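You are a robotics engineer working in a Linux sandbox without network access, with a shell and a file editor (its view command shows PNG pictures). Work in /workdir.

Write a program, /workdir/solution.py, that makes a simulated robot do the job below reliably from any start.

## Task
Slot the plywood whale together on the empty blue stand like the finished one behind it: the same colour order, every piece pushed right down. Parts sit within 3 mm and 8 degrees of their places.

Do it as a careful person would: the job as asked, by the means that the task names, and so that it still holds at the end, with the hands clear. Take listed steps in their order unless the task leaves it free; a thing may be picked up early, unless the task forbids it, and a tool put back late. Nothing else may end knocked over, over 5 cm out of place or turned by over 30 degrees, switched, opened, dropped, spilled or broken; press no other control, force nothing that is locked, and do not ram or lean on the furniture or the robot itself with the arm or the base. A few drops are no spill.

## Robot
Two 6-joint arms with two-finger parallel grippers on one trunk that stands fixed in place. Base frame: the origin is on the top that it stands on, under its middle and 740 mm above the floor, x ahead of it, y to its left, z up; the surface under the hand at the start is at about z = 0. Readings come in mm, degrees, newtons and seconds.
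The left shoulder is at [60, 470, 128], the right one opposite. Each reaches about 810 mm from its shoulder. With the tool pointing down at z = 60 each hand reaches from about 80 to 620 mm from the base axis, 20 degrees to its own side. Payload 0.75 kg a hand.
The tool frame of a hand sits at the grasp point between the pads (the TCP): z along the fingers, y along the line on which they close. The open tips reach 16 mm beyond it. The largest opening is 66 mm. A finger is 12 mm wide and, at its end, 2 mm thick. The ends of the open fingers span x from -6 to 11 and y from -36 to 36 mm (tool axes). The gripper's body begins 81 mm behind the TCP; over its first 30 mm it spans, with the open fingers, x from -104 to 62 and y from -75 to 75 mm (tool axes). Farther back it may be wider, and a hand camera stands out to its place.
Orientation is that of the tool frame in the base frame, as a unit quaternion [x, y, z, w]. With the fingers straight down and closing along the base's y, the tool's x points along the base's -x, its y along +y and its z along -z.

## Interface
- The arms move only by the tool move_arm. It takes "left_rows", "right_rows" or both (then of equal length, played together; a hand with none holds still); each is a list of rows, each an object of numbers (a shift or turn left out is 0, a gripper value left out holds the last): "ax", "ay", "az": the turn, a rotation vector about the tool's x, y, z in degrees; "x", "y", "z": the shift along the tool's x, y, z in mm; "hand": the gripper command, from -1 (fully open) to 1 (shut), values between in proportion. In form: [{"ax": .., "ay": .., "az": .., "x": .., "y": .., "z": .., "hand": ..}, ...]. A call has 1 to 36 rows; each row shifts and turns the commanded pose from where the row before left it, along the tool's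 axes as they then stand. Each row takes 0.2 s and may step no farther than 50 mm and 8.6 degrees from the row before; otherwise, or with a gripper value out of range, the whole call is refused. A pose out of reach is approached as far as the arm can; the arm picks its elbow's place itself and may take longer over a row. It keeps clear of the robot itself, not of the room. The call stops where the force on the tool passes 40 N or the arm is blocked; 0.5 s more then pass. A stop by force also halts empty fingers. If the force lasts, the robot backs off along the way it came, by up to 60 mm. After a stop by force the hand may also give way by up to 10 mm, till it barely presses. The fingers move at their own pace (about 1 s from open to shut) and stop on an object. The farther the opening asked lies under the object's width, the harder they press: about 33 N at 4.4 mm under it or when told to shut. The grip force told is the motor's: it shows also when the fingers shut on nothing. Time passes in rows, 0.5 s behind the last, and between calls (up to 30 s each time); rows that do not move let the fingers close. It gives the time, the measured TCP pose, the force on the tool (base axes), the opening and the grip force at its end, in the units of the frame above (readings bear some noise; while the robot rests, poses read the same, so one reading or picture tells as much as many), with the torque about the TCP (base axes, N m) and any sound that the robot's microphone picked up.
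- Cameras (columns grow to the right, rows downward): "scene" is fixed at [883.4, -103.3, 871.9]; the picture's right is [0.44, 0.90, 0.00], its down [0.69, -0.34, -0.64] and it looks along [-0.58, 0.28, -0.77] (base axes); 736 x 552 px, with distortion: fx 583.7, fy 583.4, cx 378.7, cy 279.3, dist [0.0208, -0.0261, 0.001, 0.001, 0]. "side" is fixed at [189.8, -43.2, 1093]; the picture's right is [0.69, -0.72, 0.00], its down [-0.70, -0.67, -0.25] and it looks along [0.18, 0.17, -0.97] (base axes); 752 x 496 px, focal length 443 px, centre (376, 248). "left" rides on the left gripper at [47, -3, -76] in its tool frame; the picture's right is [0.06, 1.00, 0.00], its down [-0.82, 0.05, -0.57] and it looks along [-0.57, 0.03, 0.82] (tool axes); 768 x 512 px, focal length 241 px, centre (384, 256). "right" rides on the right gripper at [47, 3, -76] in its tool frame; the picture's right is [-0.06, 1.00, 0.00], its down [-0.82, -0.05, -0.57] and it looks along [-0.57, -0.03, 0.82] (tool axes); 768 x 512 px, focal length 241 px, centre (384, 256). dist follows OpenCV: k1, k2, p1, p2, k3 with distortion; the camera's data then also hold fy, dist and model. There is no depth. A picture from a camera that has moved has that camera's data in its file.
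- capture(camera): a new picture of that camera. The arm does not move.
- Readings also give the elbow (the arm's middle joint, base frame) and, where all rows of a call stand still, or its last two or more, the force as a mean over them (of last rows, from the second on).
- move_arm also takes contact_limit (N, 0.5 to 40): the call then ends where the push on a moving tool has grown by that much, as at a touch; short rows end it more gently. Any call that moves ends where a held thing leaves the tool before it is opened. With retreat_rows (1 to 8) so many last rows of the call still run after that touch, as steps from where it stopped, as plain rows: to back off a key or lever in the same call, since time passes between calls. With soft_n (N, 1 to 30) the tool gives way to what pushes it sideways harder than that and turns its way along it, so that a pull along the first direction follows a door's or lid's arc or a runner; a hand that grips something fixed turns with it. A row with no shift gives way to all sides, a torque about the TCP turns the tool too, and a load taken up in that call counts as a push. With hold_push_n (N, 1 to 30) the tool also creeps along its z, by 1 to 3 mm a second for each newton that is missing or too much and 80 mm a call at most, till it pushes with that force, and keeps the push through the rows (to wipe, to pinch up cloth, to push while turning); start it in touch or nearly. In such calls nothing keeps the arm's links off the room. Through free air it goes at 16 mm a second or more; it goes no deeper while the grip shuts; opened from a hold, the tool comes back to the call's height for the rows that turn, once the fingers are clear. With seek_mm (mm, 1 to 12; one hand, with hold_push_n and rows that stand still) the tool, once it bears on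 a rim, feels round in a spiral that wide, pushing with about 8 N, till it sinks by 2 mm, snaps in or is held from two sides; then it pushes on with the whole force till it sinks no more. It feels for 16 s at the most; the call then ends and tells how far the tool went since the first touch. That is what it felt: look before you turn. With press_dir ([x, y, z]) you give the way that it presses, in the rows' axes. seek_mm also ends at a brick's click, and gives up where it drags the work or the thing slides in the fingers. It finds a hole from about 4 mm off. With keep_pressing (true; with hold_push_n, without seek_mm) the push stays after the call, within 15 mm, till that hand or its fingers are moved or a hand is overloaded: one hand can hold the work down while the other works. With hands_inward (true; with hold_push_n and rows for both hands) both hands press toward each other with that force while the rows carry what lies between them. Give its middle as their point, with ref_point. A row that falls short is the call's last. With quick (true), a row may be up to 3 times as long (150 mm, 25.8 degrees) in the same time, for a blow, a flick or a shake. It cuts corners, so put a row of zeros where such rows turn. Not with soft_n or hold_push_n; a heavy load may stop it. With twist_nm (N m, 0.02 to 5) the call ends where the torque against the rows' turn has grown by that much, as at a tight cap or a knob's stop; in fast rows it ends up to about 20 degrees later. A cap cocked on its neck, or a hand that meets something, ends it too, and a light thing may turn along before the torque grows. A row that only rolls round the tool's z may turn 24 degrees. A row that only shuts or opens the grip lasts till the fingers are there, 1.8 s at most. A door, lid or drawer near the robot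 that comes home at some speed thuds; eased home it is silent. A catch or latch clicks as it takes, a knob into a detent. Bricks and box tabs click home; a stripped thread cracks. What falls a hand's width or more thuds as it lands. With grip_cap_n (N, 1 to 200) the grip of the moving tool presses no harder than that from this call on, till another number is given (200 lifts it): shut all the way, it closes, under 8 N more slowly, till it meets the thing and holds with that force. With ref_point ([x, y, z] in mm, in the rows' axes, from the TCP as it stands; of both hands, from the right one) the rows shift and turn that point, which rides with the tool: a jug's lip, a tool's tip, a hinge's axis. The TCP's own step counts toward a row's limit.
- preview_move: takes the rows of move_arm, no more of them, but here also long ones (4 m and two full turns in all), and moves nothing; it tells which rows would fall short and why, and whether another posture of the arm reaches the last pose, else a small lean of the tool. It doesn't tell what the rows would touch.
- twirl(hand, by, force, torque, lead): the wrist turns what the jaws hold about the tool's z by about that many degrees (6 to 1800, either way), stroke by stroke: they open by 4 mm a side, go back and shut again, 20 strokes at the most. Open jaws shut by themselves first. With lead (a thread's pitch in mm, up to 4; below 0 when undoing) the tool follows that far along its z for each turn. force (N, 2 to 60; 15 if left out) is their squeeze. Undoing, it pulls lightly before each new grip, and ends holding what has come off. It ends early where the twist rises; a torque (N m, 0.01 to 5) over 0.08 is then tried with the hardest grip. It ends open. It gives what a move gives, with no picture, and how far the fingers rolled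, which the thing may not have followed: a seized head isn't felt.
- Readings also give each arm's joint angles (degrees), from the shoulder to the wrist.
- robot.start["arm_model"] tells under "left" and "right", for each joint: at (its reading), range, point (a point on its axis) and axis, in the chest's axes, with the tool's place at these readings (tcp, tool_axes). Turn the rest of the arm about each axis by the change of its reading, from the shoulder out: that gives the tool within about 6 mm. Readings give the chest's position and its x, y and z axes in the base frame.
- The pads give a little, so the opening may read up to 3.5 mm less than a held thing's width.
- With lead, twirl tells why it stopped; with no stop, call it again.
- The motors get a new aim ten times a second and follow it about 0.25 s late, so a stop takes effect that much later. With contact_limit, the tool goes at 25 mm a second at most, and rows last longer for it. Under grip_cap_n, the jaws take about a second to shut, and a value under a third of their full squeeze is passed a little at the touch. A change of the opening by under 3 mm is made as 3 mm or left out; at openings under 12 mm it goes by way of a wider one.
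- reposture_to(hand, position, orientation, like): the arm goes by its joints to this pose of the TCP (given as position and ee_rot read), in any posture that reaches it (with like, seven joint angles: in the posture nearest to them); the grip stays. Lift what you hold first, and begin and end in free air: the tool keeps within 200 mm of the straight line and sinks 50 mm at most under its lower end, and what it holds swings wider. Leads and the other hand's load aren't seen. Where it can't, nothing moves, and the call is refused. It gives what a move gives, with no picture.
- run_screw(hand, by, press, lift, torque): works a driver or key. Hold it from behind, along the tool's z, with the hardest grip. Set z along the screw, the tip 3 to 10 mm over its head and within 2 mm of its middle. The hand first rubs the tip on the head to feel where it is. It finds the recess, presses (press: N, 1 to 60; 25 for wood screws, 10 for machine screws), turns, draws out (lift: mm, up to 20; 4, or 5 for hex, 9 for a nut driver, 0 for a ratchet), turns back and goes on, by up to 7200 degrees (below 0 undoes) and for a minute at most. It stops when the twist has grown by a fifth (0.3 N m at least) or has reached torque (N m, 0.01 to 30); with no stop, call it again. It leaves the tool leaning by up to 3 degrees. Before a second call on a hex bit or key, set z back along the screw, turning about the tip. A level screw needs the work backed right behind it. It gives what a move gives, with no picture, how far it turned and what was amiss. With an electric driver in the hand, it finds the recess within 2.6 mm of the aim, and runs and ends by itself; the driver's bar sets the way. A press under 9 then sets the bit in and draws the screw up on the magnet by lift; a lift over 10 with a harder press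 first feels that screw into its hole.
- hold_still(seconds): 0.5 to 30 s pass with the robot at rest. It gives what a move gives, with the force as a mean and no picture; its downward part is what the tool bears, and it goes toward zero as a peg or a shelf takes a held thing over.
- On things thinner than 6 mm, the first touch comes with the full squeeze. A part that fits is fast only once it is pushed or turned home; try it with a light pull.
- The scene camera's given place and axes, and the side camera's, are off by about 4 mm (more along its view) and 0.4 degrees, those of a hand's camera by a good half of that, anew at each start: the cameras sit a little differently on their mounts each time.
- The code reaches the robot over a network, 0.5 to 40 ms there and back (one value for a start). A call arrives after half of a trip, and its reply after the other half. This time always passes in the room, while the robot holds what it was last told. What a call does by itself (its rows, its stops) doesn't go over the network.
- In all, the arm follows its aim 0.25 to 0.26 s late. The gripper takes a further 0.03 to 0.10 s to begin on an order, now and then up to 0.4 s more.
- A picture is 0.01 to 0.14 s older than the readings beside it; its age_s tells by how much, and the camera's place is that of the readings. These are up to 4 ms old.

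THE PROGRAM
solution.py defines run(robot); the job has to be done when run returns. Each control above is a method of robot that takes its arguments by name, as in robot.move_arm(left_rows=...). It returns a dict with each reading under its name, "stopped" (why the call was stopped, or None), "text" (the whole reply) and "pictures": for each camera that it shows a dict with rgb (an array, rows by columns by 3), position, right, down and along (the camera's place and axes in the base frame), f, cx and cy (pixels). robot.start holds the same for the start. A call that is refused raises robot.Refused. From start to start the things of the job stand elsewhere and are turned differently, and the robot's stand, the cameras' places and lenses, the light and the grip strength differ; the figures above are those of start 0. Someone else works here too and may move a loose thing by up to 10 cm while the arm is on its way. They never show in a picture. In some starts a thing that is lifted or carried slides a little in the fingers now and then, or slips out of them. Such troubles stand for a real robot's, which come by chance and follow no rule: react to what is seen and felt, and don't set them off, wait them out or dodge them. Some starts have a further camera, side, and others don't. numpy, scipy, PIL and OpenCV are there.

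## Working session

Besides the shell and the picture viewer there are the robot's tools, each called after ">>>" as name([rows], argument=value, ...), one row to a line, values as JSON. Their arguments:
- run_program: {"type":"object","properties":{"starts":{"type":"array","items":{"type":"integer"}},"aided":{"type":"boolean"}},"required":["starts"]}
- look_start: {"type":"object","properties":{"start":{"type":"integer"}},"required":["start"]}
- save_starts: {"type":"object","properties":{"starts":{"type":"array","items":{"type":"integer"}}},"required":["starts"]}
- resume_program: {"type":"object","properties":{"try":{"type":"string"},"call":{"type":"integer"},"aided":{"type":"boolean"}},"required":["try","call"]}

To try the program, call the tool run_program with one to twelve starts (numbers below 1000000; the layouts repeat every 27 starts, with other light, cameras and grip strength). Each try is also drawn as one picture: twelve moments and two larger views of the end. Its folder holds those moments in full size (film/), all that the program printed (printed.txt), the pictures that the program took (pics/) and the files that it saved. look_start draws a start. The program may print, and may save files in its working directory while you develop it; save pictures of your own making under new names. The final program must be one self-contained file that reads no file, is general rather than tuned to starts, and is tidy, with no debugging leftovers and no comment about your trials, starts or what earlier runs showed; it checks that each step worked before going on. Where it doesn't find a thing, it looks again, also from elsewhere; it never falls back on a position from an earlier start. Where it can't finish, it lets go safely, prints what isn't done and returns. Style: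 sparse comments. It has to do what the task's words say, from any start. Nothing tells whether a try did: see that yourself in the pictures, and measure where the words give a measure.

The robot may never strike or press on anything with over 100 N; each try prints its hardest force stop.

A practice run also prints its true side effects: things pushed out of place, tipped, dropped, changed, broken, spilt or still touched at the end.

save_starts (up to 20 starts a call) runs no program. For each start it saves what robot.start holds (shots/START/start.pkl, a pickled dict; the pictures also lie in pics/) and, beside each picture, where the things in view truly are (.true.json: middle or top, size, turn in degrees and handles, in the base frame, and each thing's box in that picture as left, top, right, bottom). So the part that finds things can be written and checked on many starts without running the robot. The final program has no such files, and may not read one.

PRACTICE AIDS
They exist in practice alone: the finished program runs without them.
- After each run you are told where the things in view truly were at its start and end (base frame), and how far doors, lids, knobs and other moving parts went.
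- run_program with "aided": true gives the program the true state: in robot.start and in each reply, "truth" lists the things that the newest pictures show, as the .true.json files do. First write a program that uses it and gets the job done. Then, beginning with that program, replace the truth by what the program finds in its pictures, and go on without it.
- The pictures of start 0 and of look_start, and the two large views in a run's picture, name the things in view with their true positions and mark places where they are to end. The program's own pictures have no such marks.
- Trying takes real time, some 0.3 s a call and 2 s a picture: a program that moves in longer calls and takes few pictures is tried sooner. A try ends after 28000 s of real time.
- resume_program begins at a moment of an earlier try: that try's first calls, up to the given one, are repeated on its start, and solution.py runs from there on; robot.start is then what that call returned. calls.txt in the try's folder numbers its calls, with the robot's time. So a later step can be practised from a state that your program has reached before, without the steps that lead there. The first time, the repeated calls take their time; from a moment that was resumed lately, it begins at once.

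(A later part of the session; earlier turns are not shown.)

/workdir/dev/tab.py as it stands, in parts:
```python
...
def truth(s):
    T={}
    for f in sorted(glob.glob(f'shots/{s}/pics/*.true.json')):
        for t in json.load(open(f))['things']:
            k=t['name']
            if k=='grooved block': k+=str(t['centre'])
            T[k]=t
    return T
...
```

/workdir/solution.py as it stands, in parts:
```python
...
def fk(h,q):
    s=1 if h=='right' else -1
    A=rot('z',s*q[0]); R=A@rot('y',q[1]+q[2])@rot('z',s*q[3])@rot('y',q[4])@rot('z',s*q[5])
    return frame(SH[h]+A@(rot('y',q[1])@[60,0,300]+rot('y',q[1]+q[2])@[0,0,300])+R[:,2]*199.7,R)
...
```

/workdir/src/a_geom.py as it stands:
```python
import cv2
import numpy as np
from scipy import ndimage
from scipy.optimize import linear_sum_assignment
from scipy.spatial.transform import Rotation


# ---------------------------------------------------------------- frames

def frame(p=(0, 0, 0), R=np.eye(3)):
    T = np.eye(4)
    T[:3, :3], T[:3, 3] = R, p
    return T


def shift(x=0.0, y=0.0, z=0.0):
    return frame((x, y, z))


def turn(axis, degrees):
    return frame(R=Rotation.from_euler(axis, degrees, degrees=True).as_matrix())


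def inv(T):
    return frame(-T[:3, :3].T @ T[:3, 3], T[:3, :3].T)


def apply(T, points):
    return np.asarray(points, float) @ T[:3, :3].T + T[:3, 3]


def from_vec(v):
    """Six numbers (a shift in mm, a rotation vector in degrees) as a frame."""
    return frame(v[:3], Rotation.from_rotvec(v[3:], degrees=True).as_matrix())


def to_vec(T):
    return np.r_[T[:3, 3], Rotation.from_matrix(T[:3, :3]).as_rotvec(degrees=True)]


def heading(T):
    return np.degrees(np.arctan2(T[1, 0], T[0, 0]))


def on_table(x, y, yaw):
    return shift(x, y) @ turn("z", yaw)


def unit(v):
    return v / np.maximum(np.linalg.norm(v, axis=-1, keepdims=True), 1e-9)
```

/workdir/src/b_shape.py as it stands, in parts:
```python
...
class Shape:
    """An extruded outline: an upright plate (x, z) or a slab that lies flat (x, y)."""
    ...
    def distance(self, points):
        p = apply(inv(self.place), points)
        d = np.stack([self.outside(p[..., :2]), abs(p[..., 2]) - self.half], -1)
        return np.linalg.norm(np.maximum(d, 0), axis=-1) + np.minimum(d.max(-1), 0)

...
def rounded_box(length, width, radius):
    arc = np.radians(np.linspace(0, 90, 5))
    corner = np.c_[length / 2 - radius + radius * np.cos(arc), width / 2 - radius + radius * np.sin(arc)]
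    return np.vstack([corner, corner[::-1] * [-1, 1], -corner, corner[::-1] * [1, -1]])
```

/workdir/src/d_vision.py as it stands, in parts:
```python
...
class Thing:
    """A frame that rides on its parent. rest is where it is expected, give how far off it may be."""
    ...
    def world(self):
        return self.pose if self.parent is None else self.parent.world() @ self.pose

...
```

View /workdir/dev/a.png

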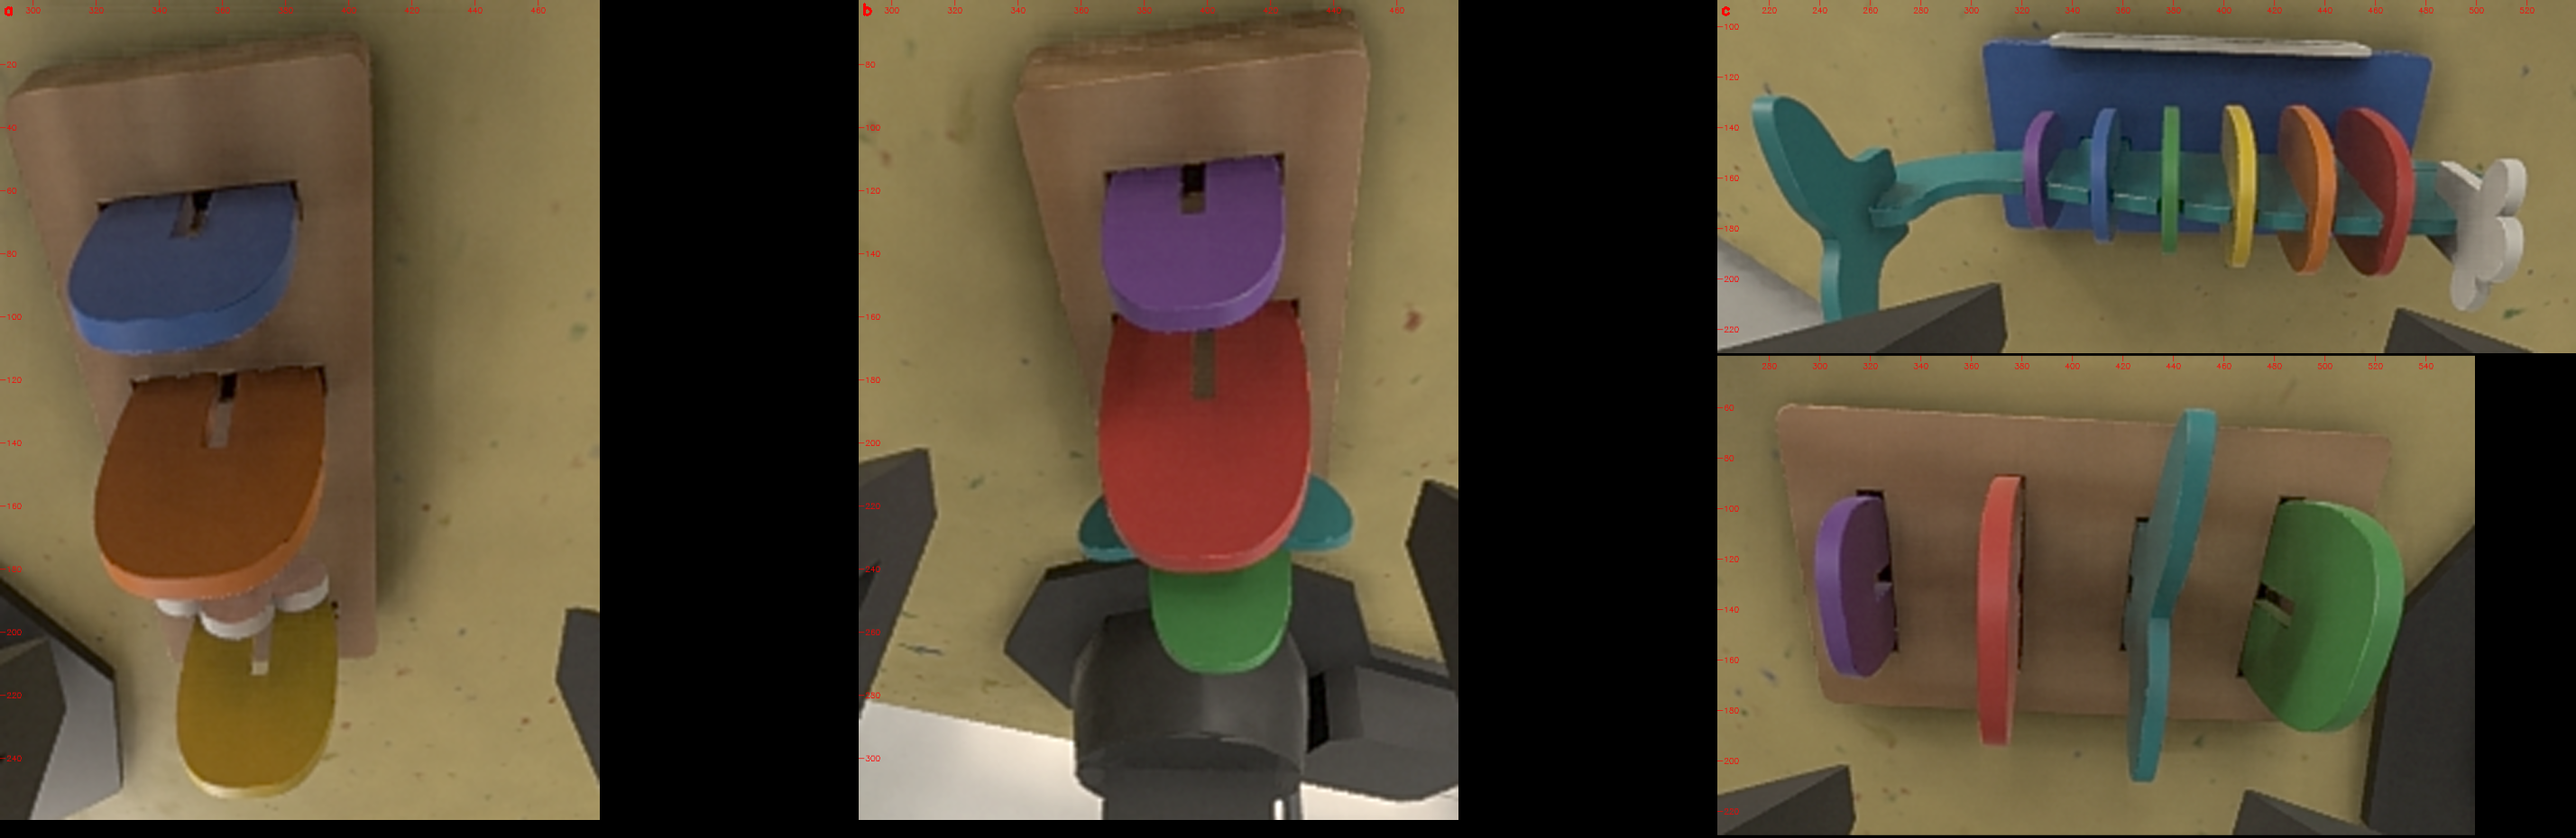

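```bash
cd /workdir; cat > src/c_kit.py <<'E'


# ---------------------------------------------------------------- the kit (mm)

PLY = 6.0
GROOVE_FLOOR = 8.0
SEAT = 8.0
# from the head: place along the back, slot bottom, the back's height on the head's and on the tail's side
SLOTS = [(-89.1, 111.8, 126.7, 130.9), (-59.3, 85.9, 133.6, 133.9), (-31.4, 84.7, 132.9, 131.4), (-3.5, 82.7, 128.3, 125.5),
         (24.4, 78.7, 120.5, 116.8), (52.3, 72.6, 110.3, 105.7), (80.3, 67.6, 98.8, 95.5), (135.8, 120.7, 138.8, 136.8)]
RIB_SIZES = [(58, 106), (58, 104.5), (56, 99), (53, 91), (49, 81), (44, 70)]
RIB_COLOURS = ["red", "orange", "yellow", "green", "blue", "purple"]
TABS = [(-69.2, -33.7), (47.0, 70.2)]


def back_slot(x, bottom, left, right):
    lip = min(left, right)
    side = np.array([(5.5, lip), (3.4, lip - 4.9), (3.4, bottom)])
    return [(x + 5.5, right + 0.01), *(side + [x, 0]), *(side[::-1] * [-1, 1] + [x, 0]), (x - 5.5, left + 0.01)]


def body_outline():
    line = [(-122.2, 75.8), (-120.1, 64.4), (-115.4, 54.3), (-108, 46.2), (-99, 41.8), (-85.5, 39.3)]
    for a, b in TABS:
        line += [(a, 38.4), (a, 0), (b, 0), (b, 38.4)]
    line += [(85.6, 41.2), (100.4, 44.5), (115.6, 50.3), (129.4, 58.7), (140.7, 70), (148.2, 84), (152.4, 99.6),
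             (154.4, 114.3), (153.1, 126.3), (147.7, 134.2), *back_slot(*SLOTS[-1]), (122.8, 134.5), (119, 127.7),
             (118.4, 117.4), (116.8, 106.9), (112, 100.4), (104.6, 95.8), (95.8, 94.5)]
    for slot in SLOTS[-2::-1]:
        line += back_slot(*slot)
    return line + [(-100.3, 123.6), (-110.3, 115.9), (-117.6, 105.3), (-121.7, 90.4)]


def slotted(half, depth):
    """A symmetric piece from the right half of its outline, with a slot up from its foot."""
    half = np.vstack([[(3.4, depth), (3.4, 4.9), (5.5, 0)], half])
    return np.vstack([half, half[half[:, 0] > 0][::-1] * [-1, 1]])


def rib_outline(width, height, power=3.0):
    angle = np.radians(np.linspace(-84, 90, 30))
    x, z = np.cos(angle).clip(0) ** (2 / power), np.sign(angle) * abs(np.sin(angle)) ** (2 / power)
    half = np.c_[x * width / 2, (z + 1) * height / 2].round(2)
    return slotted(half[half[:, 0] > 6], height / 2)


TAIL = slotted([(18, 0), (18, 10), (14, 28), (20, 36), (32, 44), (41, 56), (43.5, 68), (38, 71), (22, 66), (8, 58), (0, 54)], 17)
SPOUT = slotted([(15, 0), (15, 10), (9, 25), (9, 38), (16, 42), (24, 44), (27, 52), (24, 60), (17, 62), (11, 60), (8, 68), (0, 71)], 17)

BODY = Shape(body_outline(), PLY)
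PIECES = [Shape(line, PLY) for line in [SPOUT, *(rib_outline(*size) for size in RIB_SIZES), TAIL]]
STAND = Shape(rounded_box(220, 90, 6), 24, False, 0.8)
RAIL = Shape(rounded_box(200, 56, 4), 22, False, 2)
BLOCK = Shape(rounded_box(176, 84, 4), 22, False, 2)
E
cat > src/e_arm.py <<'E'


# ---------------------------------------------------------------- arms

JOINT_LOW = np.array([-170, -95, 24, -168, 16, -168.0])
JOINT_HIGH = np.array([170, 66, 165, 168, 120, 168.0])
UPPER_ARM, FOREARM, HAND = np.array([60, 0, 300.0]), 300.0, 199.7
PAD = np.array([5.0, 0, 7.0])
# along the tool's z: a finger's back and front, and how far its outside stands from the gap
FINGER = np.array([(-70, -21, 21, 28), (-55, -29, 30, 28), (-40, -25, 28, 26), (-20, -15, 18, 18), (0, -6, 14, 9), (16, 0, 11, 2)], float)
PALM = np.array([(x, y, -96, 20) for x in (-16, 6) for y in np.linspace(-60, 60, 7)]
                + [(x, y, z, 19) for x in (-103, -82, -60) for y in (-10, 10) for z in (-105, -126)]
                + [(52, y, -84, 14) for y in (-12, 12)] + [(36, 0, -100, 20)] + [(0, 0, z, 42) for z in (-135, -170, -205)], float)


def spin(axis, degrees):
    """Rotation matrices about y (1) or z (2) for an array of angles."""
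    c, s = np.cos(np.radians(degrees)), np.sin(np.radians(degrees))
    R = np.zeros(np.shape(degrees) + (3, 3))
    i, j = (axis + 1) % 3, (axis + 2) % 3
    R[..., axis, axis], R[..., i, i], R[..., j, j], R[..., i, j], R[..., j, i] = 1, c, c, -s, s
    return R


def hand_balls(gap):
    """Balls (centre and radius, tool frame) that fill the hand."""
    balls = []
    for z in (14, 9, 4, -2, -8, -15, -22, -30, -39, -49, -60, -72):
        back, front, out = (np.interp(z, FINGER[:, 0], FINGER[:, k]) for k in (1, 2, 3))
        inner = (16 - z) * 0.12
        r = max((out - inner) / 2, 1.5)
        count = int(np.ceil((front - back - 2 * r) / max(r, 4))) + 1
        balls += [(x, s * (gap / 2 + out - r), z, r) for x in np.linspace(back + r, front - r, count) for s in (-1, 1)]
    return np.vstack([balls, PALM])


class Chain:
    """The geometry of an arm. Joints: waist, shoulder, elbow, forearm roll, wrist pitch, wrist roll."""

    def __init__(self, shoulder):
        self.shoulder, self.sign = np.array(shoulder, float), -np.sign(shoulder[1])

    def links(self, q):
        """The axis of each joint, a point on it, and the tool's frame."""
        q = np.asarray(q, float)
        waist = spin(2, self.sign * q[..., 0])
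        upper = waist @ spin(1, q[..., 1])
        fore = upper @ spin(1, q[..., 2])
        wrist = fore @ spin(2, self.sign * q[..., 3]) @ spin(1, q[..., 4])
        elbow = self.shoulder + upper @ UPPER_ARM
        centre = elbow + fore[..., 2] * FOREARM
        T = np.zeros(q.shape[:-1] + (4, 4))
        T[..., :3, :3], T[..., :3, 3], T[..., 3, 3] = wrist @ spin(2, self.sign * q[..., 5]), centre + wrist[..., 2] * HAND, 1
        axes = [self.sign * waist[..., 2], upper[..., 1], upper[..., 1], self.sign * fore[..., 2], wrist[..., 1], self.sign * wrist[..., 2]]
        base = self.shoulder + 0 * elbow
        return np.stack(axes, -2), np.stack([base, base, elbow, centre, centre, centre], -2), T

    def tool(self, q):
        return self.links(q)[2]

    def joints(self, T):
        """The joints for tool frames, with nan beyond reach."""
        w = T[..., :3, 3] - T[..., :3, 2] * HAND - self.shoulder
        d, upper = np.linalg.norm(w, axis=-1), np.linalg.norm(UPPER_ARM)
        crook = np.arctan2(UPPER_ARM[0], UPPER_ARM[2])
        with np.errstate(invalid="ignore"):
            elbow = np.degrees(np.arccos((d * d - upper ** 2 - FOREARM ** 2) / (2 * upper * FOREARM)) + crook)
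            lift = np.degrees(np.arccos(w[..., 2] / d) - np.arccos((d * d + upper ** 2 - FOREARM ** 2) / (2 * d * upper)) - crook)
        waist = np.degrees(np.arctan2(w[..., 1], w[..., 0]))
        R = np.swapaxes(spin(2, waist) @ spin(1, lift + elbow), -1, -2) @ T[..., :3, :3]
        roll, pitch, twist = np.degrees([np.arctan2(R[..., 1, 2], R[..., 0, 2]), np.arccos(R[..., 2, 2].clip(-1, 1)),
                                         np.arctan2(R[..., 2, 1], -R[..., 2, 0])])
        return np.stack([self.sign * waist, lift, elbow, self.sign * roll, pitch, self.sign * twist], -1)

    def jacobian(self, q):
        """The tool's shift (mm) and turn (degrees) in its own axes for a degree of each joint."""
        axes, points, T = self.links(q)
        return np.hstack([np.radians(np.cross(axes, T[:3, 3] - points)) @ T[:3, :3], axes @ T[:3, :3]]).T

    def balls(self, q, hand):
        """Centres and radii of balls that fill the arm and the given hand."""
        _, points, T = self.links(q)
        shoulder, elbow, wrist = points[..., 1:2, :], points[..., 2:3, :], points[..., 3:4, :]
        t = np.linspace(0, 0.86, 7)[:, None]
        centres = [shoulder + (elbow - shoulder) * (t[3:] + 0.1), elbow + (wrist - elbow) * t,
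                   hand[:, :3] @ np.swapaxes(T[..., :3, :3], -1, -2) + T[..., None, :3, 3]]
        return np.concatenate(centres, -2), np.r_[[70] * 4, 55, 48, [42] * 5, hand[:, 3]]


def joint_room(q):
    """Degrees to the nearest joint limit; negative beyond it."""
    return np.nan_to_num(np.minimum(q - JOINT_LOW, JOINT_HIGH - q), nan=-99).min(-1)


def fixtures(chains):
    """Balls that fill the mast and the arms' bases."""
    balls = [(0, 0, 15, 55), (0, 0, 60, 44)] + [(-0.31 * (z - 70), 0, z, 27) for z in range(100, 900, 30)]
    for chain in chains:
        x, y, _ = chain.shoulder
        balls += [(x, y, 45, 74), (x, y, 115, 62), (x - 135, y, 20, 68)]
        balls += [(x + 88 * np.cos(a), y + 88 * np.sin(a), 5, 22) for a in np.radians(range(0, 360, 20))]
    return np.array(balls, float)


class Room:
    """What an arm has to keep away from."""

    def __init__(self, things, balls):
        self.solids = [(t.shape, inv(t.world() @ t.shape.place)) for t in things]
        self.balls = balls

    def clearance(self, centres, radii, far=60.0):
        """The least gap in each posture, up to far."""
        shape = centres.shape[:-1]
        points, radii = centres.reshape(-1, 3), np.broadcast_to(radii, shape).ravel()
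        gap = np.minimum(points[:, 2] - radii, far)
        low = np.flatnonzero(points[:, 2] - radii < 420)
        for solid, back in self.solids:
            p = apply(back, points[low])
            near = np.maximum(np.maximum(solid.low - p[:, :2], p[:, :2] - solid.high).max(1), abs(p[:, 2]) - solid.half) - radii[low] < gap[low]
            k = low[near]
            gap[k] = np.minimum(gap[k], solid.distance(apply(solid.place, p[near])) - radii[k])
        for part in np.array_split(np.arange(len(points)), len(points) // 4000 + 1):
            p = points[part]
            reach = self.balls[:, 3:] + radii.max() + far
            balls = self.balls[((self.balls[:, :3] > p.min(0) - reach) & (self.balls[:, :3] < p.max(0) + reach)).all(1)]
            if len(balls):
                gap[part] = np.minimum(gap[part], (cdist(p, balls[:, :3]) - balls[:, 3]).min(1) - radii[part])
        return gap.reshape(shape).min(-1)


def densify(chain, way, mm, degrees):
    """Points along straight joint moves, no farther apart than this at the tool."""
    out = [way[0]]
    for a, b in zip(way, way[1:]):
        T = chain.tool(np.linspace(a, b, 9))
        length = np.linalg.norm(np.diff(T[:, :3, 3], axis=0), axis=1).max() * 8
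        angle = Rotation.from_matrix(np.swapaxes(T[:-1, :3, :3], 1, 2) @ T[1:, :3, :3]).magnitude().max() * 8
        count = int(max(length / mm, np.degrees(angle) / degrees, abs(b - a).max() / degrees / 1.3)) + 1
        out += list(np.linspace(a, b, count + 1)[1:])
    return np.array(out)


def find_way(chain, hand, room, start, goal, margin, rng):
    """Joint waypoints that keep the margin, which may taper to what the two ends have."""
    def gaps(q):
        return room.clearance(*chain.balls(q, hand), far=margin + 1)

    ends = np.array([start, goal])
    end_gaps, end_points = gaps(ends), chain.tool(ends)[:, :3, 3]
    weights = np.array([1, 1, 1, 0.5, 0.5, 0.35])

    def free(a, b):
        q = densify(chain, [a, b], 12, 4)
        away = cdist(chain.tool(q)[:, :3, 3], end_points) + 2 * cdist(q * weights, ends * weights)
        need = np.minimum(margin, (end_gaps - 2 + 0.12 * away).min(1))
        return all((gaps(q[k::4]) >= need[k::4]).all() for k in (2, 0, 1, 3) if k < len(q))

    if free(start, goal):
        return [start, goal]
    trees = [[[start]], [[goal]]]
    for count in range(700):
        own, other = trees[count % 2], trees[1 - count % 2]
        branch = own[rng.integers(len(own))]
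        T = chain.tool(branch[-1])
        if count < 120 or rng.random() < 0.5:
            q = chain.joints(shift(*rng.normal((0, 0, 70), 45)) @ T @ shift(z=-rng.uniform(0, 70)))
        else:
            q = branch[-1] + rng.normal(0, 20, 6) / weights
        if rng.random() < 0.4:
            q = q + (ends[1 - count % 2] - q) * rng.uniform(0, 0.6, 6)
        if joint_room(q) < 0 or gaps(q) < margin or not free(branch[-1], q):
            continue
        own.append(branch + [q])
        for twig in sorted(other, key=lambda w: np.linalg.norm((w[-1] - q) * weights) + 15 * len(w))[:3]:
            if free(q, twig[-1]):
                way = own[-1] + twig[::-1]
                way = way[::-1] if count % 2 else way
                for k in range(len(way) - 2, 0, -1):
                    if free(way[k - 1], way[k + 1]):
                        del way[k]
                return way
    return None
E
sed -i 's/^from scipy.spatial.transform import Rotation/from scipy.spatial.distance import cdist\nfrom scipy.spatial.transform import Rotation/' src/a_geom.py
cat > dev/build.sh <<'E'
#!/bin/bash
cd /workdir; cat "$@" > solution.py; python3 -m py_compile solution.py && wc -l solution.py
E
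chmod +x dev/build.sh
cat > dev/lib1.py <<'E'


import pickle, time
NAMES={'spout':0,'red':1,'orange':2,'yellow':3,'green':4,'blue whale rib':5,'purple':6,'tail':7}
def truth_things(truth):
    out={}; nb=0
    for t in truth:
        n=t['name']; x,y,z=t['centre']; T=on_table(x,y,t['yaw'])
        if 'stand' in n: out['stand']=Thing('stand',None,T,shape=STAND,colour='blue')
        elif 'body' in n: out['body']=Thing('body',None,T@shift(-16,0,8),shape=BODY,colour='teal')
        elif 'rail' in n: out['rail']=Thing('rail',None,T,shape=RAIL,colour='wood')
        elif 'block' in n: k='blockL' if y>0 else 'blockR'; out[k]=Thing(k,None,T,shape=BLOCK,colour='wood')
        elif 'model' in n: out['model']=Thing('model',None,T,shape=Shape(rounded_box(290,95,10),185,False),colour='')
        else:
            for k,i in NAMES.items():
                if k in n: c=(['white']+RIB_COLOURS+['teal'])[i]; out[i]=Thing(c,None,T@turn('z',-90)@shift(z=8),shape=PIECES[i],colour=c)
    return out
def reading(r,h): return frame(r[h+'_position'],Rotation.from_quat(r[h+'_ee_rot']).as_matrix())
CH={'left':Chain((60,470,128)),'right':Chain((60,-470,128))}
OTHER={'left':'right','right':'left'}
class Rig:
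    def __init__(s,robot,things):
        s.robot=robot; s.r=robot.start; s.log=[]; s.things=things; s.rng=np.random.default_rng(0)
        s.cmd={h:CH[h].joints(reading(s.r,h)) for h in CH}; s.gap={h:66 for h in CH}; s.load={h:np.zeros((0,4)) for h in CH}
    def hand(s,h): return np.vstack([hand_balls(s.gap[h]),s.load[h]])
    def room(s,h,skip=()):
        o=OTHER[h]; c,r=CH[o].balls(s.cmd[o],s.hand(o))
        return Room([t for k,t in s.things.items() if k not in skip],np.vstack([fixtures(CH.values()),np.c_[c,r]]))
    def play(s,h,qs,**k):
        T=CH[h].tool(np.vstack([s.cmd[h],qs]))
        rows=[dict(zip(('x','y','z','ax','ay','az'),map(float,to_vec(inv(a)@b)))) for a,b in zip(T,T[1:])]
        for i in range(0,len(rows),36):
            s.r=s.robot.move_arm(**{h+'_rows':rows[i:i+36]},**k)
            if s.r['stopped']: print('STOP',s.r['stopped'],s.r['text']); break
        s.log.append(('move',h,np.vstack([s.cmd[h],qs]),{k:v for k,v in s.r.items() if k!='pictures'})); s.cmd[h]=qs[-1]
    def go(s,h,q,margin=25,skip=()):
        t=time.process_time(); way=find_way(CH[h],s.hand(h),s.room(h,skip),s.cmd[h],q,margin,s.rng)
        if way is None: print('no way'); return False
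        s.play(h,np.vstack([densify(CH[h],way,35,7)[1:],q]))
        print(h,len(way),'%.2f'%(time.process_time()-t),np.round(q),np.round(CH[h].joints(reading(s.r,h))-q,2)); return True
    def line(s,h,T,mm=10,**k):
        A=CH[h].tool(s.cmd[h]); v=to_vec(inv(A)@T); n=int(max(np.linalg.norm(v[:3])/mm,np.linalg.norm(v[3:])/4))+1
        s.play(h,CH[h].joints(np.array([A@from_vec(v*i/n) for i in range(1,n+1)])),**k)
    def grip(s,h,gap):
        s.r=s.robot.move_arm(**{h+'_rows':[{'hand':float(np.clip(1-gap/33,-1,1))}]}); s.gap[h]=max(gap,6)
    def shot(s,c,tag=None):
        p=s.robot.capture(camera=c)['pictures'][c]
        s.log.append(('shot',c,p,{k:v for k,v in s.r.items() if k!='pictures'},tag)); return p
    def save(s): pickle.dump((s.robot.start,s.log),open('log.pkl','wb'))
def aim(point,dist,az,tilt,roll=0):
    """tool looking at point from azimuth az (direction of looking), camera on the lower side"""
    R=turn('z',az)@turn('y',180-tilt)@turn('z',roll)
    return shift(*point)@R@turn('y',6)@shift(-47,0,76-dist)
E
cat > dev/exp3.py <<'E'
def run(robot):
    np.set_printoptions(suppress=True,linewidth=170)
    W=truth_things(robot.start['truth']); g=Rig(robot,W); rng=np.random.default_rng(5)
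    if 'model' not in W: W['model']=Thing('model',None,on_table(-20,-215,100),shape=Shape(rounded_box(290,200,10),185,False))
    park={h:np.array([5,-35,115,0,80,0.]) for h in CH}
    for h in CH: g.go(h,park[h])
    g.shot('scene')
    if 'side' in robot.start['pictures']: g.shot('side')
    for h in CH:
        Q=[]
        while len(Q)<36:
            k=rng.choice(['stand','stand','body','body','blockL' if h=='left' else 'blockR'])
            p=apply(W[k].world(),[rng.uniform(-50,50),0,50])
            T=aim(p,rng.uniform(200,330),rng.uniform(-180,180),rng.uniform(0,70),rng.choice([0,0,0,180,rng.uniform(-180,180)]))
            q=CH[h].joints(T)
            if joint_room(q)>2 and g.room(h).clearance(*CH[h].balls(q,g.hand(h)))>45: Q.append(q)
        while Q:
            q=Q.pop(int(np.argmin([np.linalg.norm((q-g.cmd[h])*[1,1,1,.5,.5,.35]) for q in Q])))
            if g.go(h,q,35): g.shot(h)
        g.go(h,park[h],35)
    g.shot('scene'); g.save()
E
dev/build.sh src/[a-e]_*.py dev/lib1.py dev/exp3.py
python3 - <<'E'
exec(open('/workdir/solution.py').read())
import sys; sys.path.insert(0,'/workdir/dev'); import lib0
q=np.array([30,10,80,20,70,40.])
for h in CH:
    print(abs(CH[h].tool(q)-lib0.fk(h,q)).max(), CH[h].joints(CH[h].tool(q)))
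    J=CH[h].jacobian(q); print(abs(np.array([to_vec(inv(CH[h].tool(q))@CH[h].tool(q+1e-3*e))/1e-3 for e in np.eye(6)]).T-J).max())
print(len(hand_balls(20)), CH['left'].tool(np.array([5,-35,115,0,80,0.])))
print(aim((300,0,50),200,0,30).round(2))
E
```

```text
664 solution.py
8.526512829121202e-14 [30. 10. 80. 20. 70. 40.]
5.300631819382673e-05
8.526512829121202e-14 [30. 10. 80. 20. 70. 40.]
5.300631819382673e-05
140 [[-9.36116807e-01  8.71557427e-02  3.40718653e-01  2.99903548e+02]
 [ 8.18996083e-02  9.96194698e-01 -2.98090196e-02  4.49011159e+02]
 [-3.42020143e-01  0.00000000e+00 -9.39692621e-01  2.72598036e+02]
 [ 0.00000000e+00  0.00000000e+00  0.00000000e+00  1.00000000e+00]]
[[ -0.91   0.     0.41 292.5 ]
 [  0.     1.     0.     0.  ]
 [ -0.41   0.    -0.91 182.4 ]
 [  0.     0.     0.     1.  ]]
```

>>> run_program(starts=[3,17], aided=true)

```text
start 3: the simulator could not run this start; take another

start 17: the simulator could not run this start; take another
```

```bash
ls /workdir/runs
```

```text
002_start1
004_start0
005_start2
006_start0
007_start17
007_start3
```

```bash
cd /workdir; ls -laR runs/007_start3 runs/007_start17 | head -40; cat runs/007_start*/printed.txt runs/007_start*/calls.txt 2>/dev/null | head -20; ps aux | grep -i python | head
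cat > dev/mock0.py <<'E'
import sys,pickle,json,glob,signal
signal.alarm(60)
exec(open('/workdir/solution.py').read())
s=int(sys.argv[1]); st=pickle.load(open(f'shots/{s}/start.pkl','rb'))
sys.path.insert(0,'dev'); import tab
W=truth_things(tab.truth(s).values()); print(list(W))
class R: start=st
g=Rig(R,W); park=np.array([5,-35,115,0,80,0.])
for h in CH:
    c,r=CH[h].balls(park,g.hand(h)); print(h,[round(float(g.room(h).clearance(c[i:i+1],r[i:i+1]))) for i in range(12)])
E
timeout 100 python3 dev/mock0.py 3
```

```text
runs/007_start17:
total 56
drwxr-xr-x 4 agent agent  4096 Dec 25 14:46 .
drwxr-xr-x 8 agent agent  4096 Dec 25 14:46 ..
drwxr-xr-x 2 agent agent  4096 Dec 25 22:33 .link
drwxr-xr-x 2 agent agent  4096 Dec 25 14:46 pics
-rw-r--r-- 1 agent agent   165 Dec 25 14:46 printed.txt
-rw-r--r-- 1 agent agent 33389 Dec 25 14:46 solution.py

runs/007_start17/.link:
total 56
drwxr-xr-x 2 agent agent 4096 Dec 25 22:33 .
drwxr-xr-x 4 agent agent 4096 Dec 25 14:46 ..
-rw-r--r-- 1 agent agent 5011 Jan  1  1970 answer0
-rw-r--r-- 1 agent agent 3602 Jan  1  1970 answer1
-rw-r--r-- 1 agent agent 3318 Jan  1  1970 answer2
-rw-r--r-- 1 agent agent 1773 Jan  1  1970 answer3
-rw-r--r-- 1 agent agent 1771 Jan  1  1970 answer4
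-rw-r--r-- 1 agent agent 2481 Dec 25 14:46 call1
-rw-r--r-- 1 agent agent 1866 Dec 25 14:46 call2
-rw-r--r-- 1 agent agent   63 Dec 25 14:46 call3
-rw-r--r-- 1 agent agent   62 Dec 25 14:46 call4
-rw-r--r-- 1 agent agent    4 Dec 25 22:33 end
-rw-r--r-- 1 agent agent    5 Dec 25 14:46 pid
-rw-r--r-- 1 agent agent    0 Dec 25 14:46 up

runs/007_start17/pics:
total 2904
drwxr-xr-x 2 agent agent   4096 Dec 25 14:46 .
drwxr-xr-x 4 agent agent   4096 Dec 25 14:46 ..
-rw-r--r-- 1 agent agent    194 Jan  1  1970 000_left.json
-rw-r--r-- 1 agent agent 423222 Jan  1  1970 000_left.png
-rw-r--r-- 1 agent agent    197 Jan  1  1970 000_right.json
-rw-r--r-- 1 agent agent 438175 Jan  1  1970 000_right.png
-rw-r--r-- 1 agent agent    268 Jan  1  1970 000_scene.json
-rw-r--r-- 1 agent agent 540906 Jan  1  1970 000_scene.png
-rw-r--r-- 1 agent agent    196 Jan  1  1970 000_side.json
-rw-r--r-- 1 agent agent 492149 Jan  1  1970 000_side.png
-rw-r--r-- 1 agent agent    268 Jan  1  1970 004_scene.json
-rw-r--r-- 1 agent agent 540049 Jan  1  1970 004_scene.png
left 2 0.03 [  5. -35. 115.   0.  80.   0.] [-0.76 -0.19  0.31  1.24  0.25 -0.77]
right 2 0.03 [  5. -35. 115.   0.  80.   0.] [-0.34  0.07  0.04  0.59  0.04 -0.11]
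left 2 0.02 [  5. -35. 115.   0.  80.   0.] [-0.94  0.13 -0.2   1.3   0.21 -0.94]
right 2 0.03 [  5. -35. 115.   0.  80.   0.] [-0.49 -0.04 -0.11  0.74  0.41 -0.14]
agent     2041  0.0  0.0   4320  2792 ?        S    22:34   0:00 grep -i python
['stand', 'body', 1, 2, 3, 4, 5, 6, 7, 0, 'blockL', 'rail', 'blockR', 'model']
left [42, 60, 60, 60, 60, 60, 60, 60, 60, 60, 60, 60]
right [42, 60, 60, 60, 60, 60, 60, 60, 60, 60, 60, 60]
```

```bash
cd /workdir; python3 - <<'E'
import re
p='src/e_arm.py'; s=open(p).read()
s=s.replace("(t[3:] + 0.1)","(t[4:] + 0.1)").replace("[70] * 4,","[70] * 3,")
open(p,'w').write(s)
p='dev/exp3.py'; s=open(p).read()
s=s.replace("        while len(Q)<36:\n","        for _ in range(4000):\n            if len(Q)==36: break\n").replace("        while Q:\n","        for _ in range(len(Q)):\n")
open(p,'w').write(s)
E
cat > dev/watchdog.py <<'E'


import faulthandler, sys
_run = run
def run(robot):
    faulthandler.dump_traceback_later(WATCHDOG, exit=True, file=sys.__stderr__)
    try:
        _run(robot)
    finally:
        faulthandler.cancel_dump_traceback_later()
E
cat > dev/build.sh <<'E'
#!/bin/bash
# build.sh seconds files...
cd /workdir; T=$1; shift; cat "$@" dev/watchdog.py | sed "s/WATCHDOG/$T/" > solution.py; python3 -m py_compile solution.py && wc -l solution.py; grep -n "while " solution.py
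E
cat > dev/mock.py <<'E'
# kinematic dry run with still pictures
import sys,pickle,os,time
sys.path.insert(0,'/workdir/dev'); import tab
os.chdir('/workdir'); exec(open('solution.py').read())
class Mock:
    class Refused(Exception): pass
    def __init__(s,n):
        s.start=pickle.load(open(f'shots/{n}/start.pkl','rb')); s.start['truth']=list(tab.truth(n).values()); s.r=dict(s.start); s.calls=0; s.rows=0; s.pics=0
    def move_arm(s,**k):
        s.r=dict(s.r); s.calls+=1
        for h in ('left','right'):
            T=frame(s.r[h+'_position'],Rotation.from_quat(s.r[h+'_ee_rot']).as_matrix()); rows=k.get(h+'_rows') or []; assert len(rows)<=36
            for r in rows:
                v=np.array([r.get(a,0) for a in ('x','y','z','ax','ay','az')],float); assert np.linalg.norm(v[:3])<=50 and np.linalg.norm(v[3:])<=8.6,v
                T=T@from_vec(v); s.rows+=1
                if 'hand' in r: s.r[h+'_finger_gap']=max(33*(1-r['hand']),4.5)
            s.r[h+'_position']=T[:3,3]; s.r[h+'_ee_rot']=Rotation.from_matrix(T[:3,:3]).as_quat()
        return s.r
    def capture(s,camera): s.pics+=1; return {'pictures':{camera:s.start['pictures'][camera]}}
m=Mock(int(sys.argv[1])); os.chdir('/tmp'); t=time.time(); run(m); print('calls',m.calls,'rows',m.rows,'pics',m.pics,'time',time.time()-t)
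E
dev/build.sh 600 src/[a-e]_*.py dev/lib1.py dev/exp3.py; timeout 200 python3 dev/mock.py 3 | tail -8;  timeout 200 python3 dev/mock.py 17 | tail -3
```

```text
675 solution.py
right 3 0.02 [  54.   37.   57.   43.  112. -116.] [ 0. -0.  0. -0. -0. -0.]
right 2 0.01 [  53.   39.   51.   46.  112. -111.] [ 0. -0.  0. -0. -0. -0.]
right 2 0.01 [  46.   38.   38.   30.  113. -103.] [ 0. -0.  0. -0. -0. -0.]
right 2 0.01 [  46.   36.   32.   26.  114. -156.] [ 0. -0.  0. -0. -0. -0.]
right 2 0.01 [  17.   29.   70.   51.  110. -151.] [-0. -0.  0. -0. -0. -0.]
right 2 0.01 [  2. -66. 142.  41.  94. -74.] [ 0. -0.  0.  0. -0.  0.]
right 2 0.01 [  5. -35. 115.   0.  80.   0.] [ 0. -0.  0. -0. -0.  0.]
calls 76 rows 743 pics 75 time 1.036287546157837
right 2 0.02 [  82.  -10.  113.   12.   47. -163.] [ 0.  0. -0. -0. -0.  0.]
right 2 0.02 [  5. -35. 115.   0.  80.   0.] [ 0. -0.  0. -0. -0.  0.]
calls 76 rows 747 pics 75 time 1.003542423248291
```

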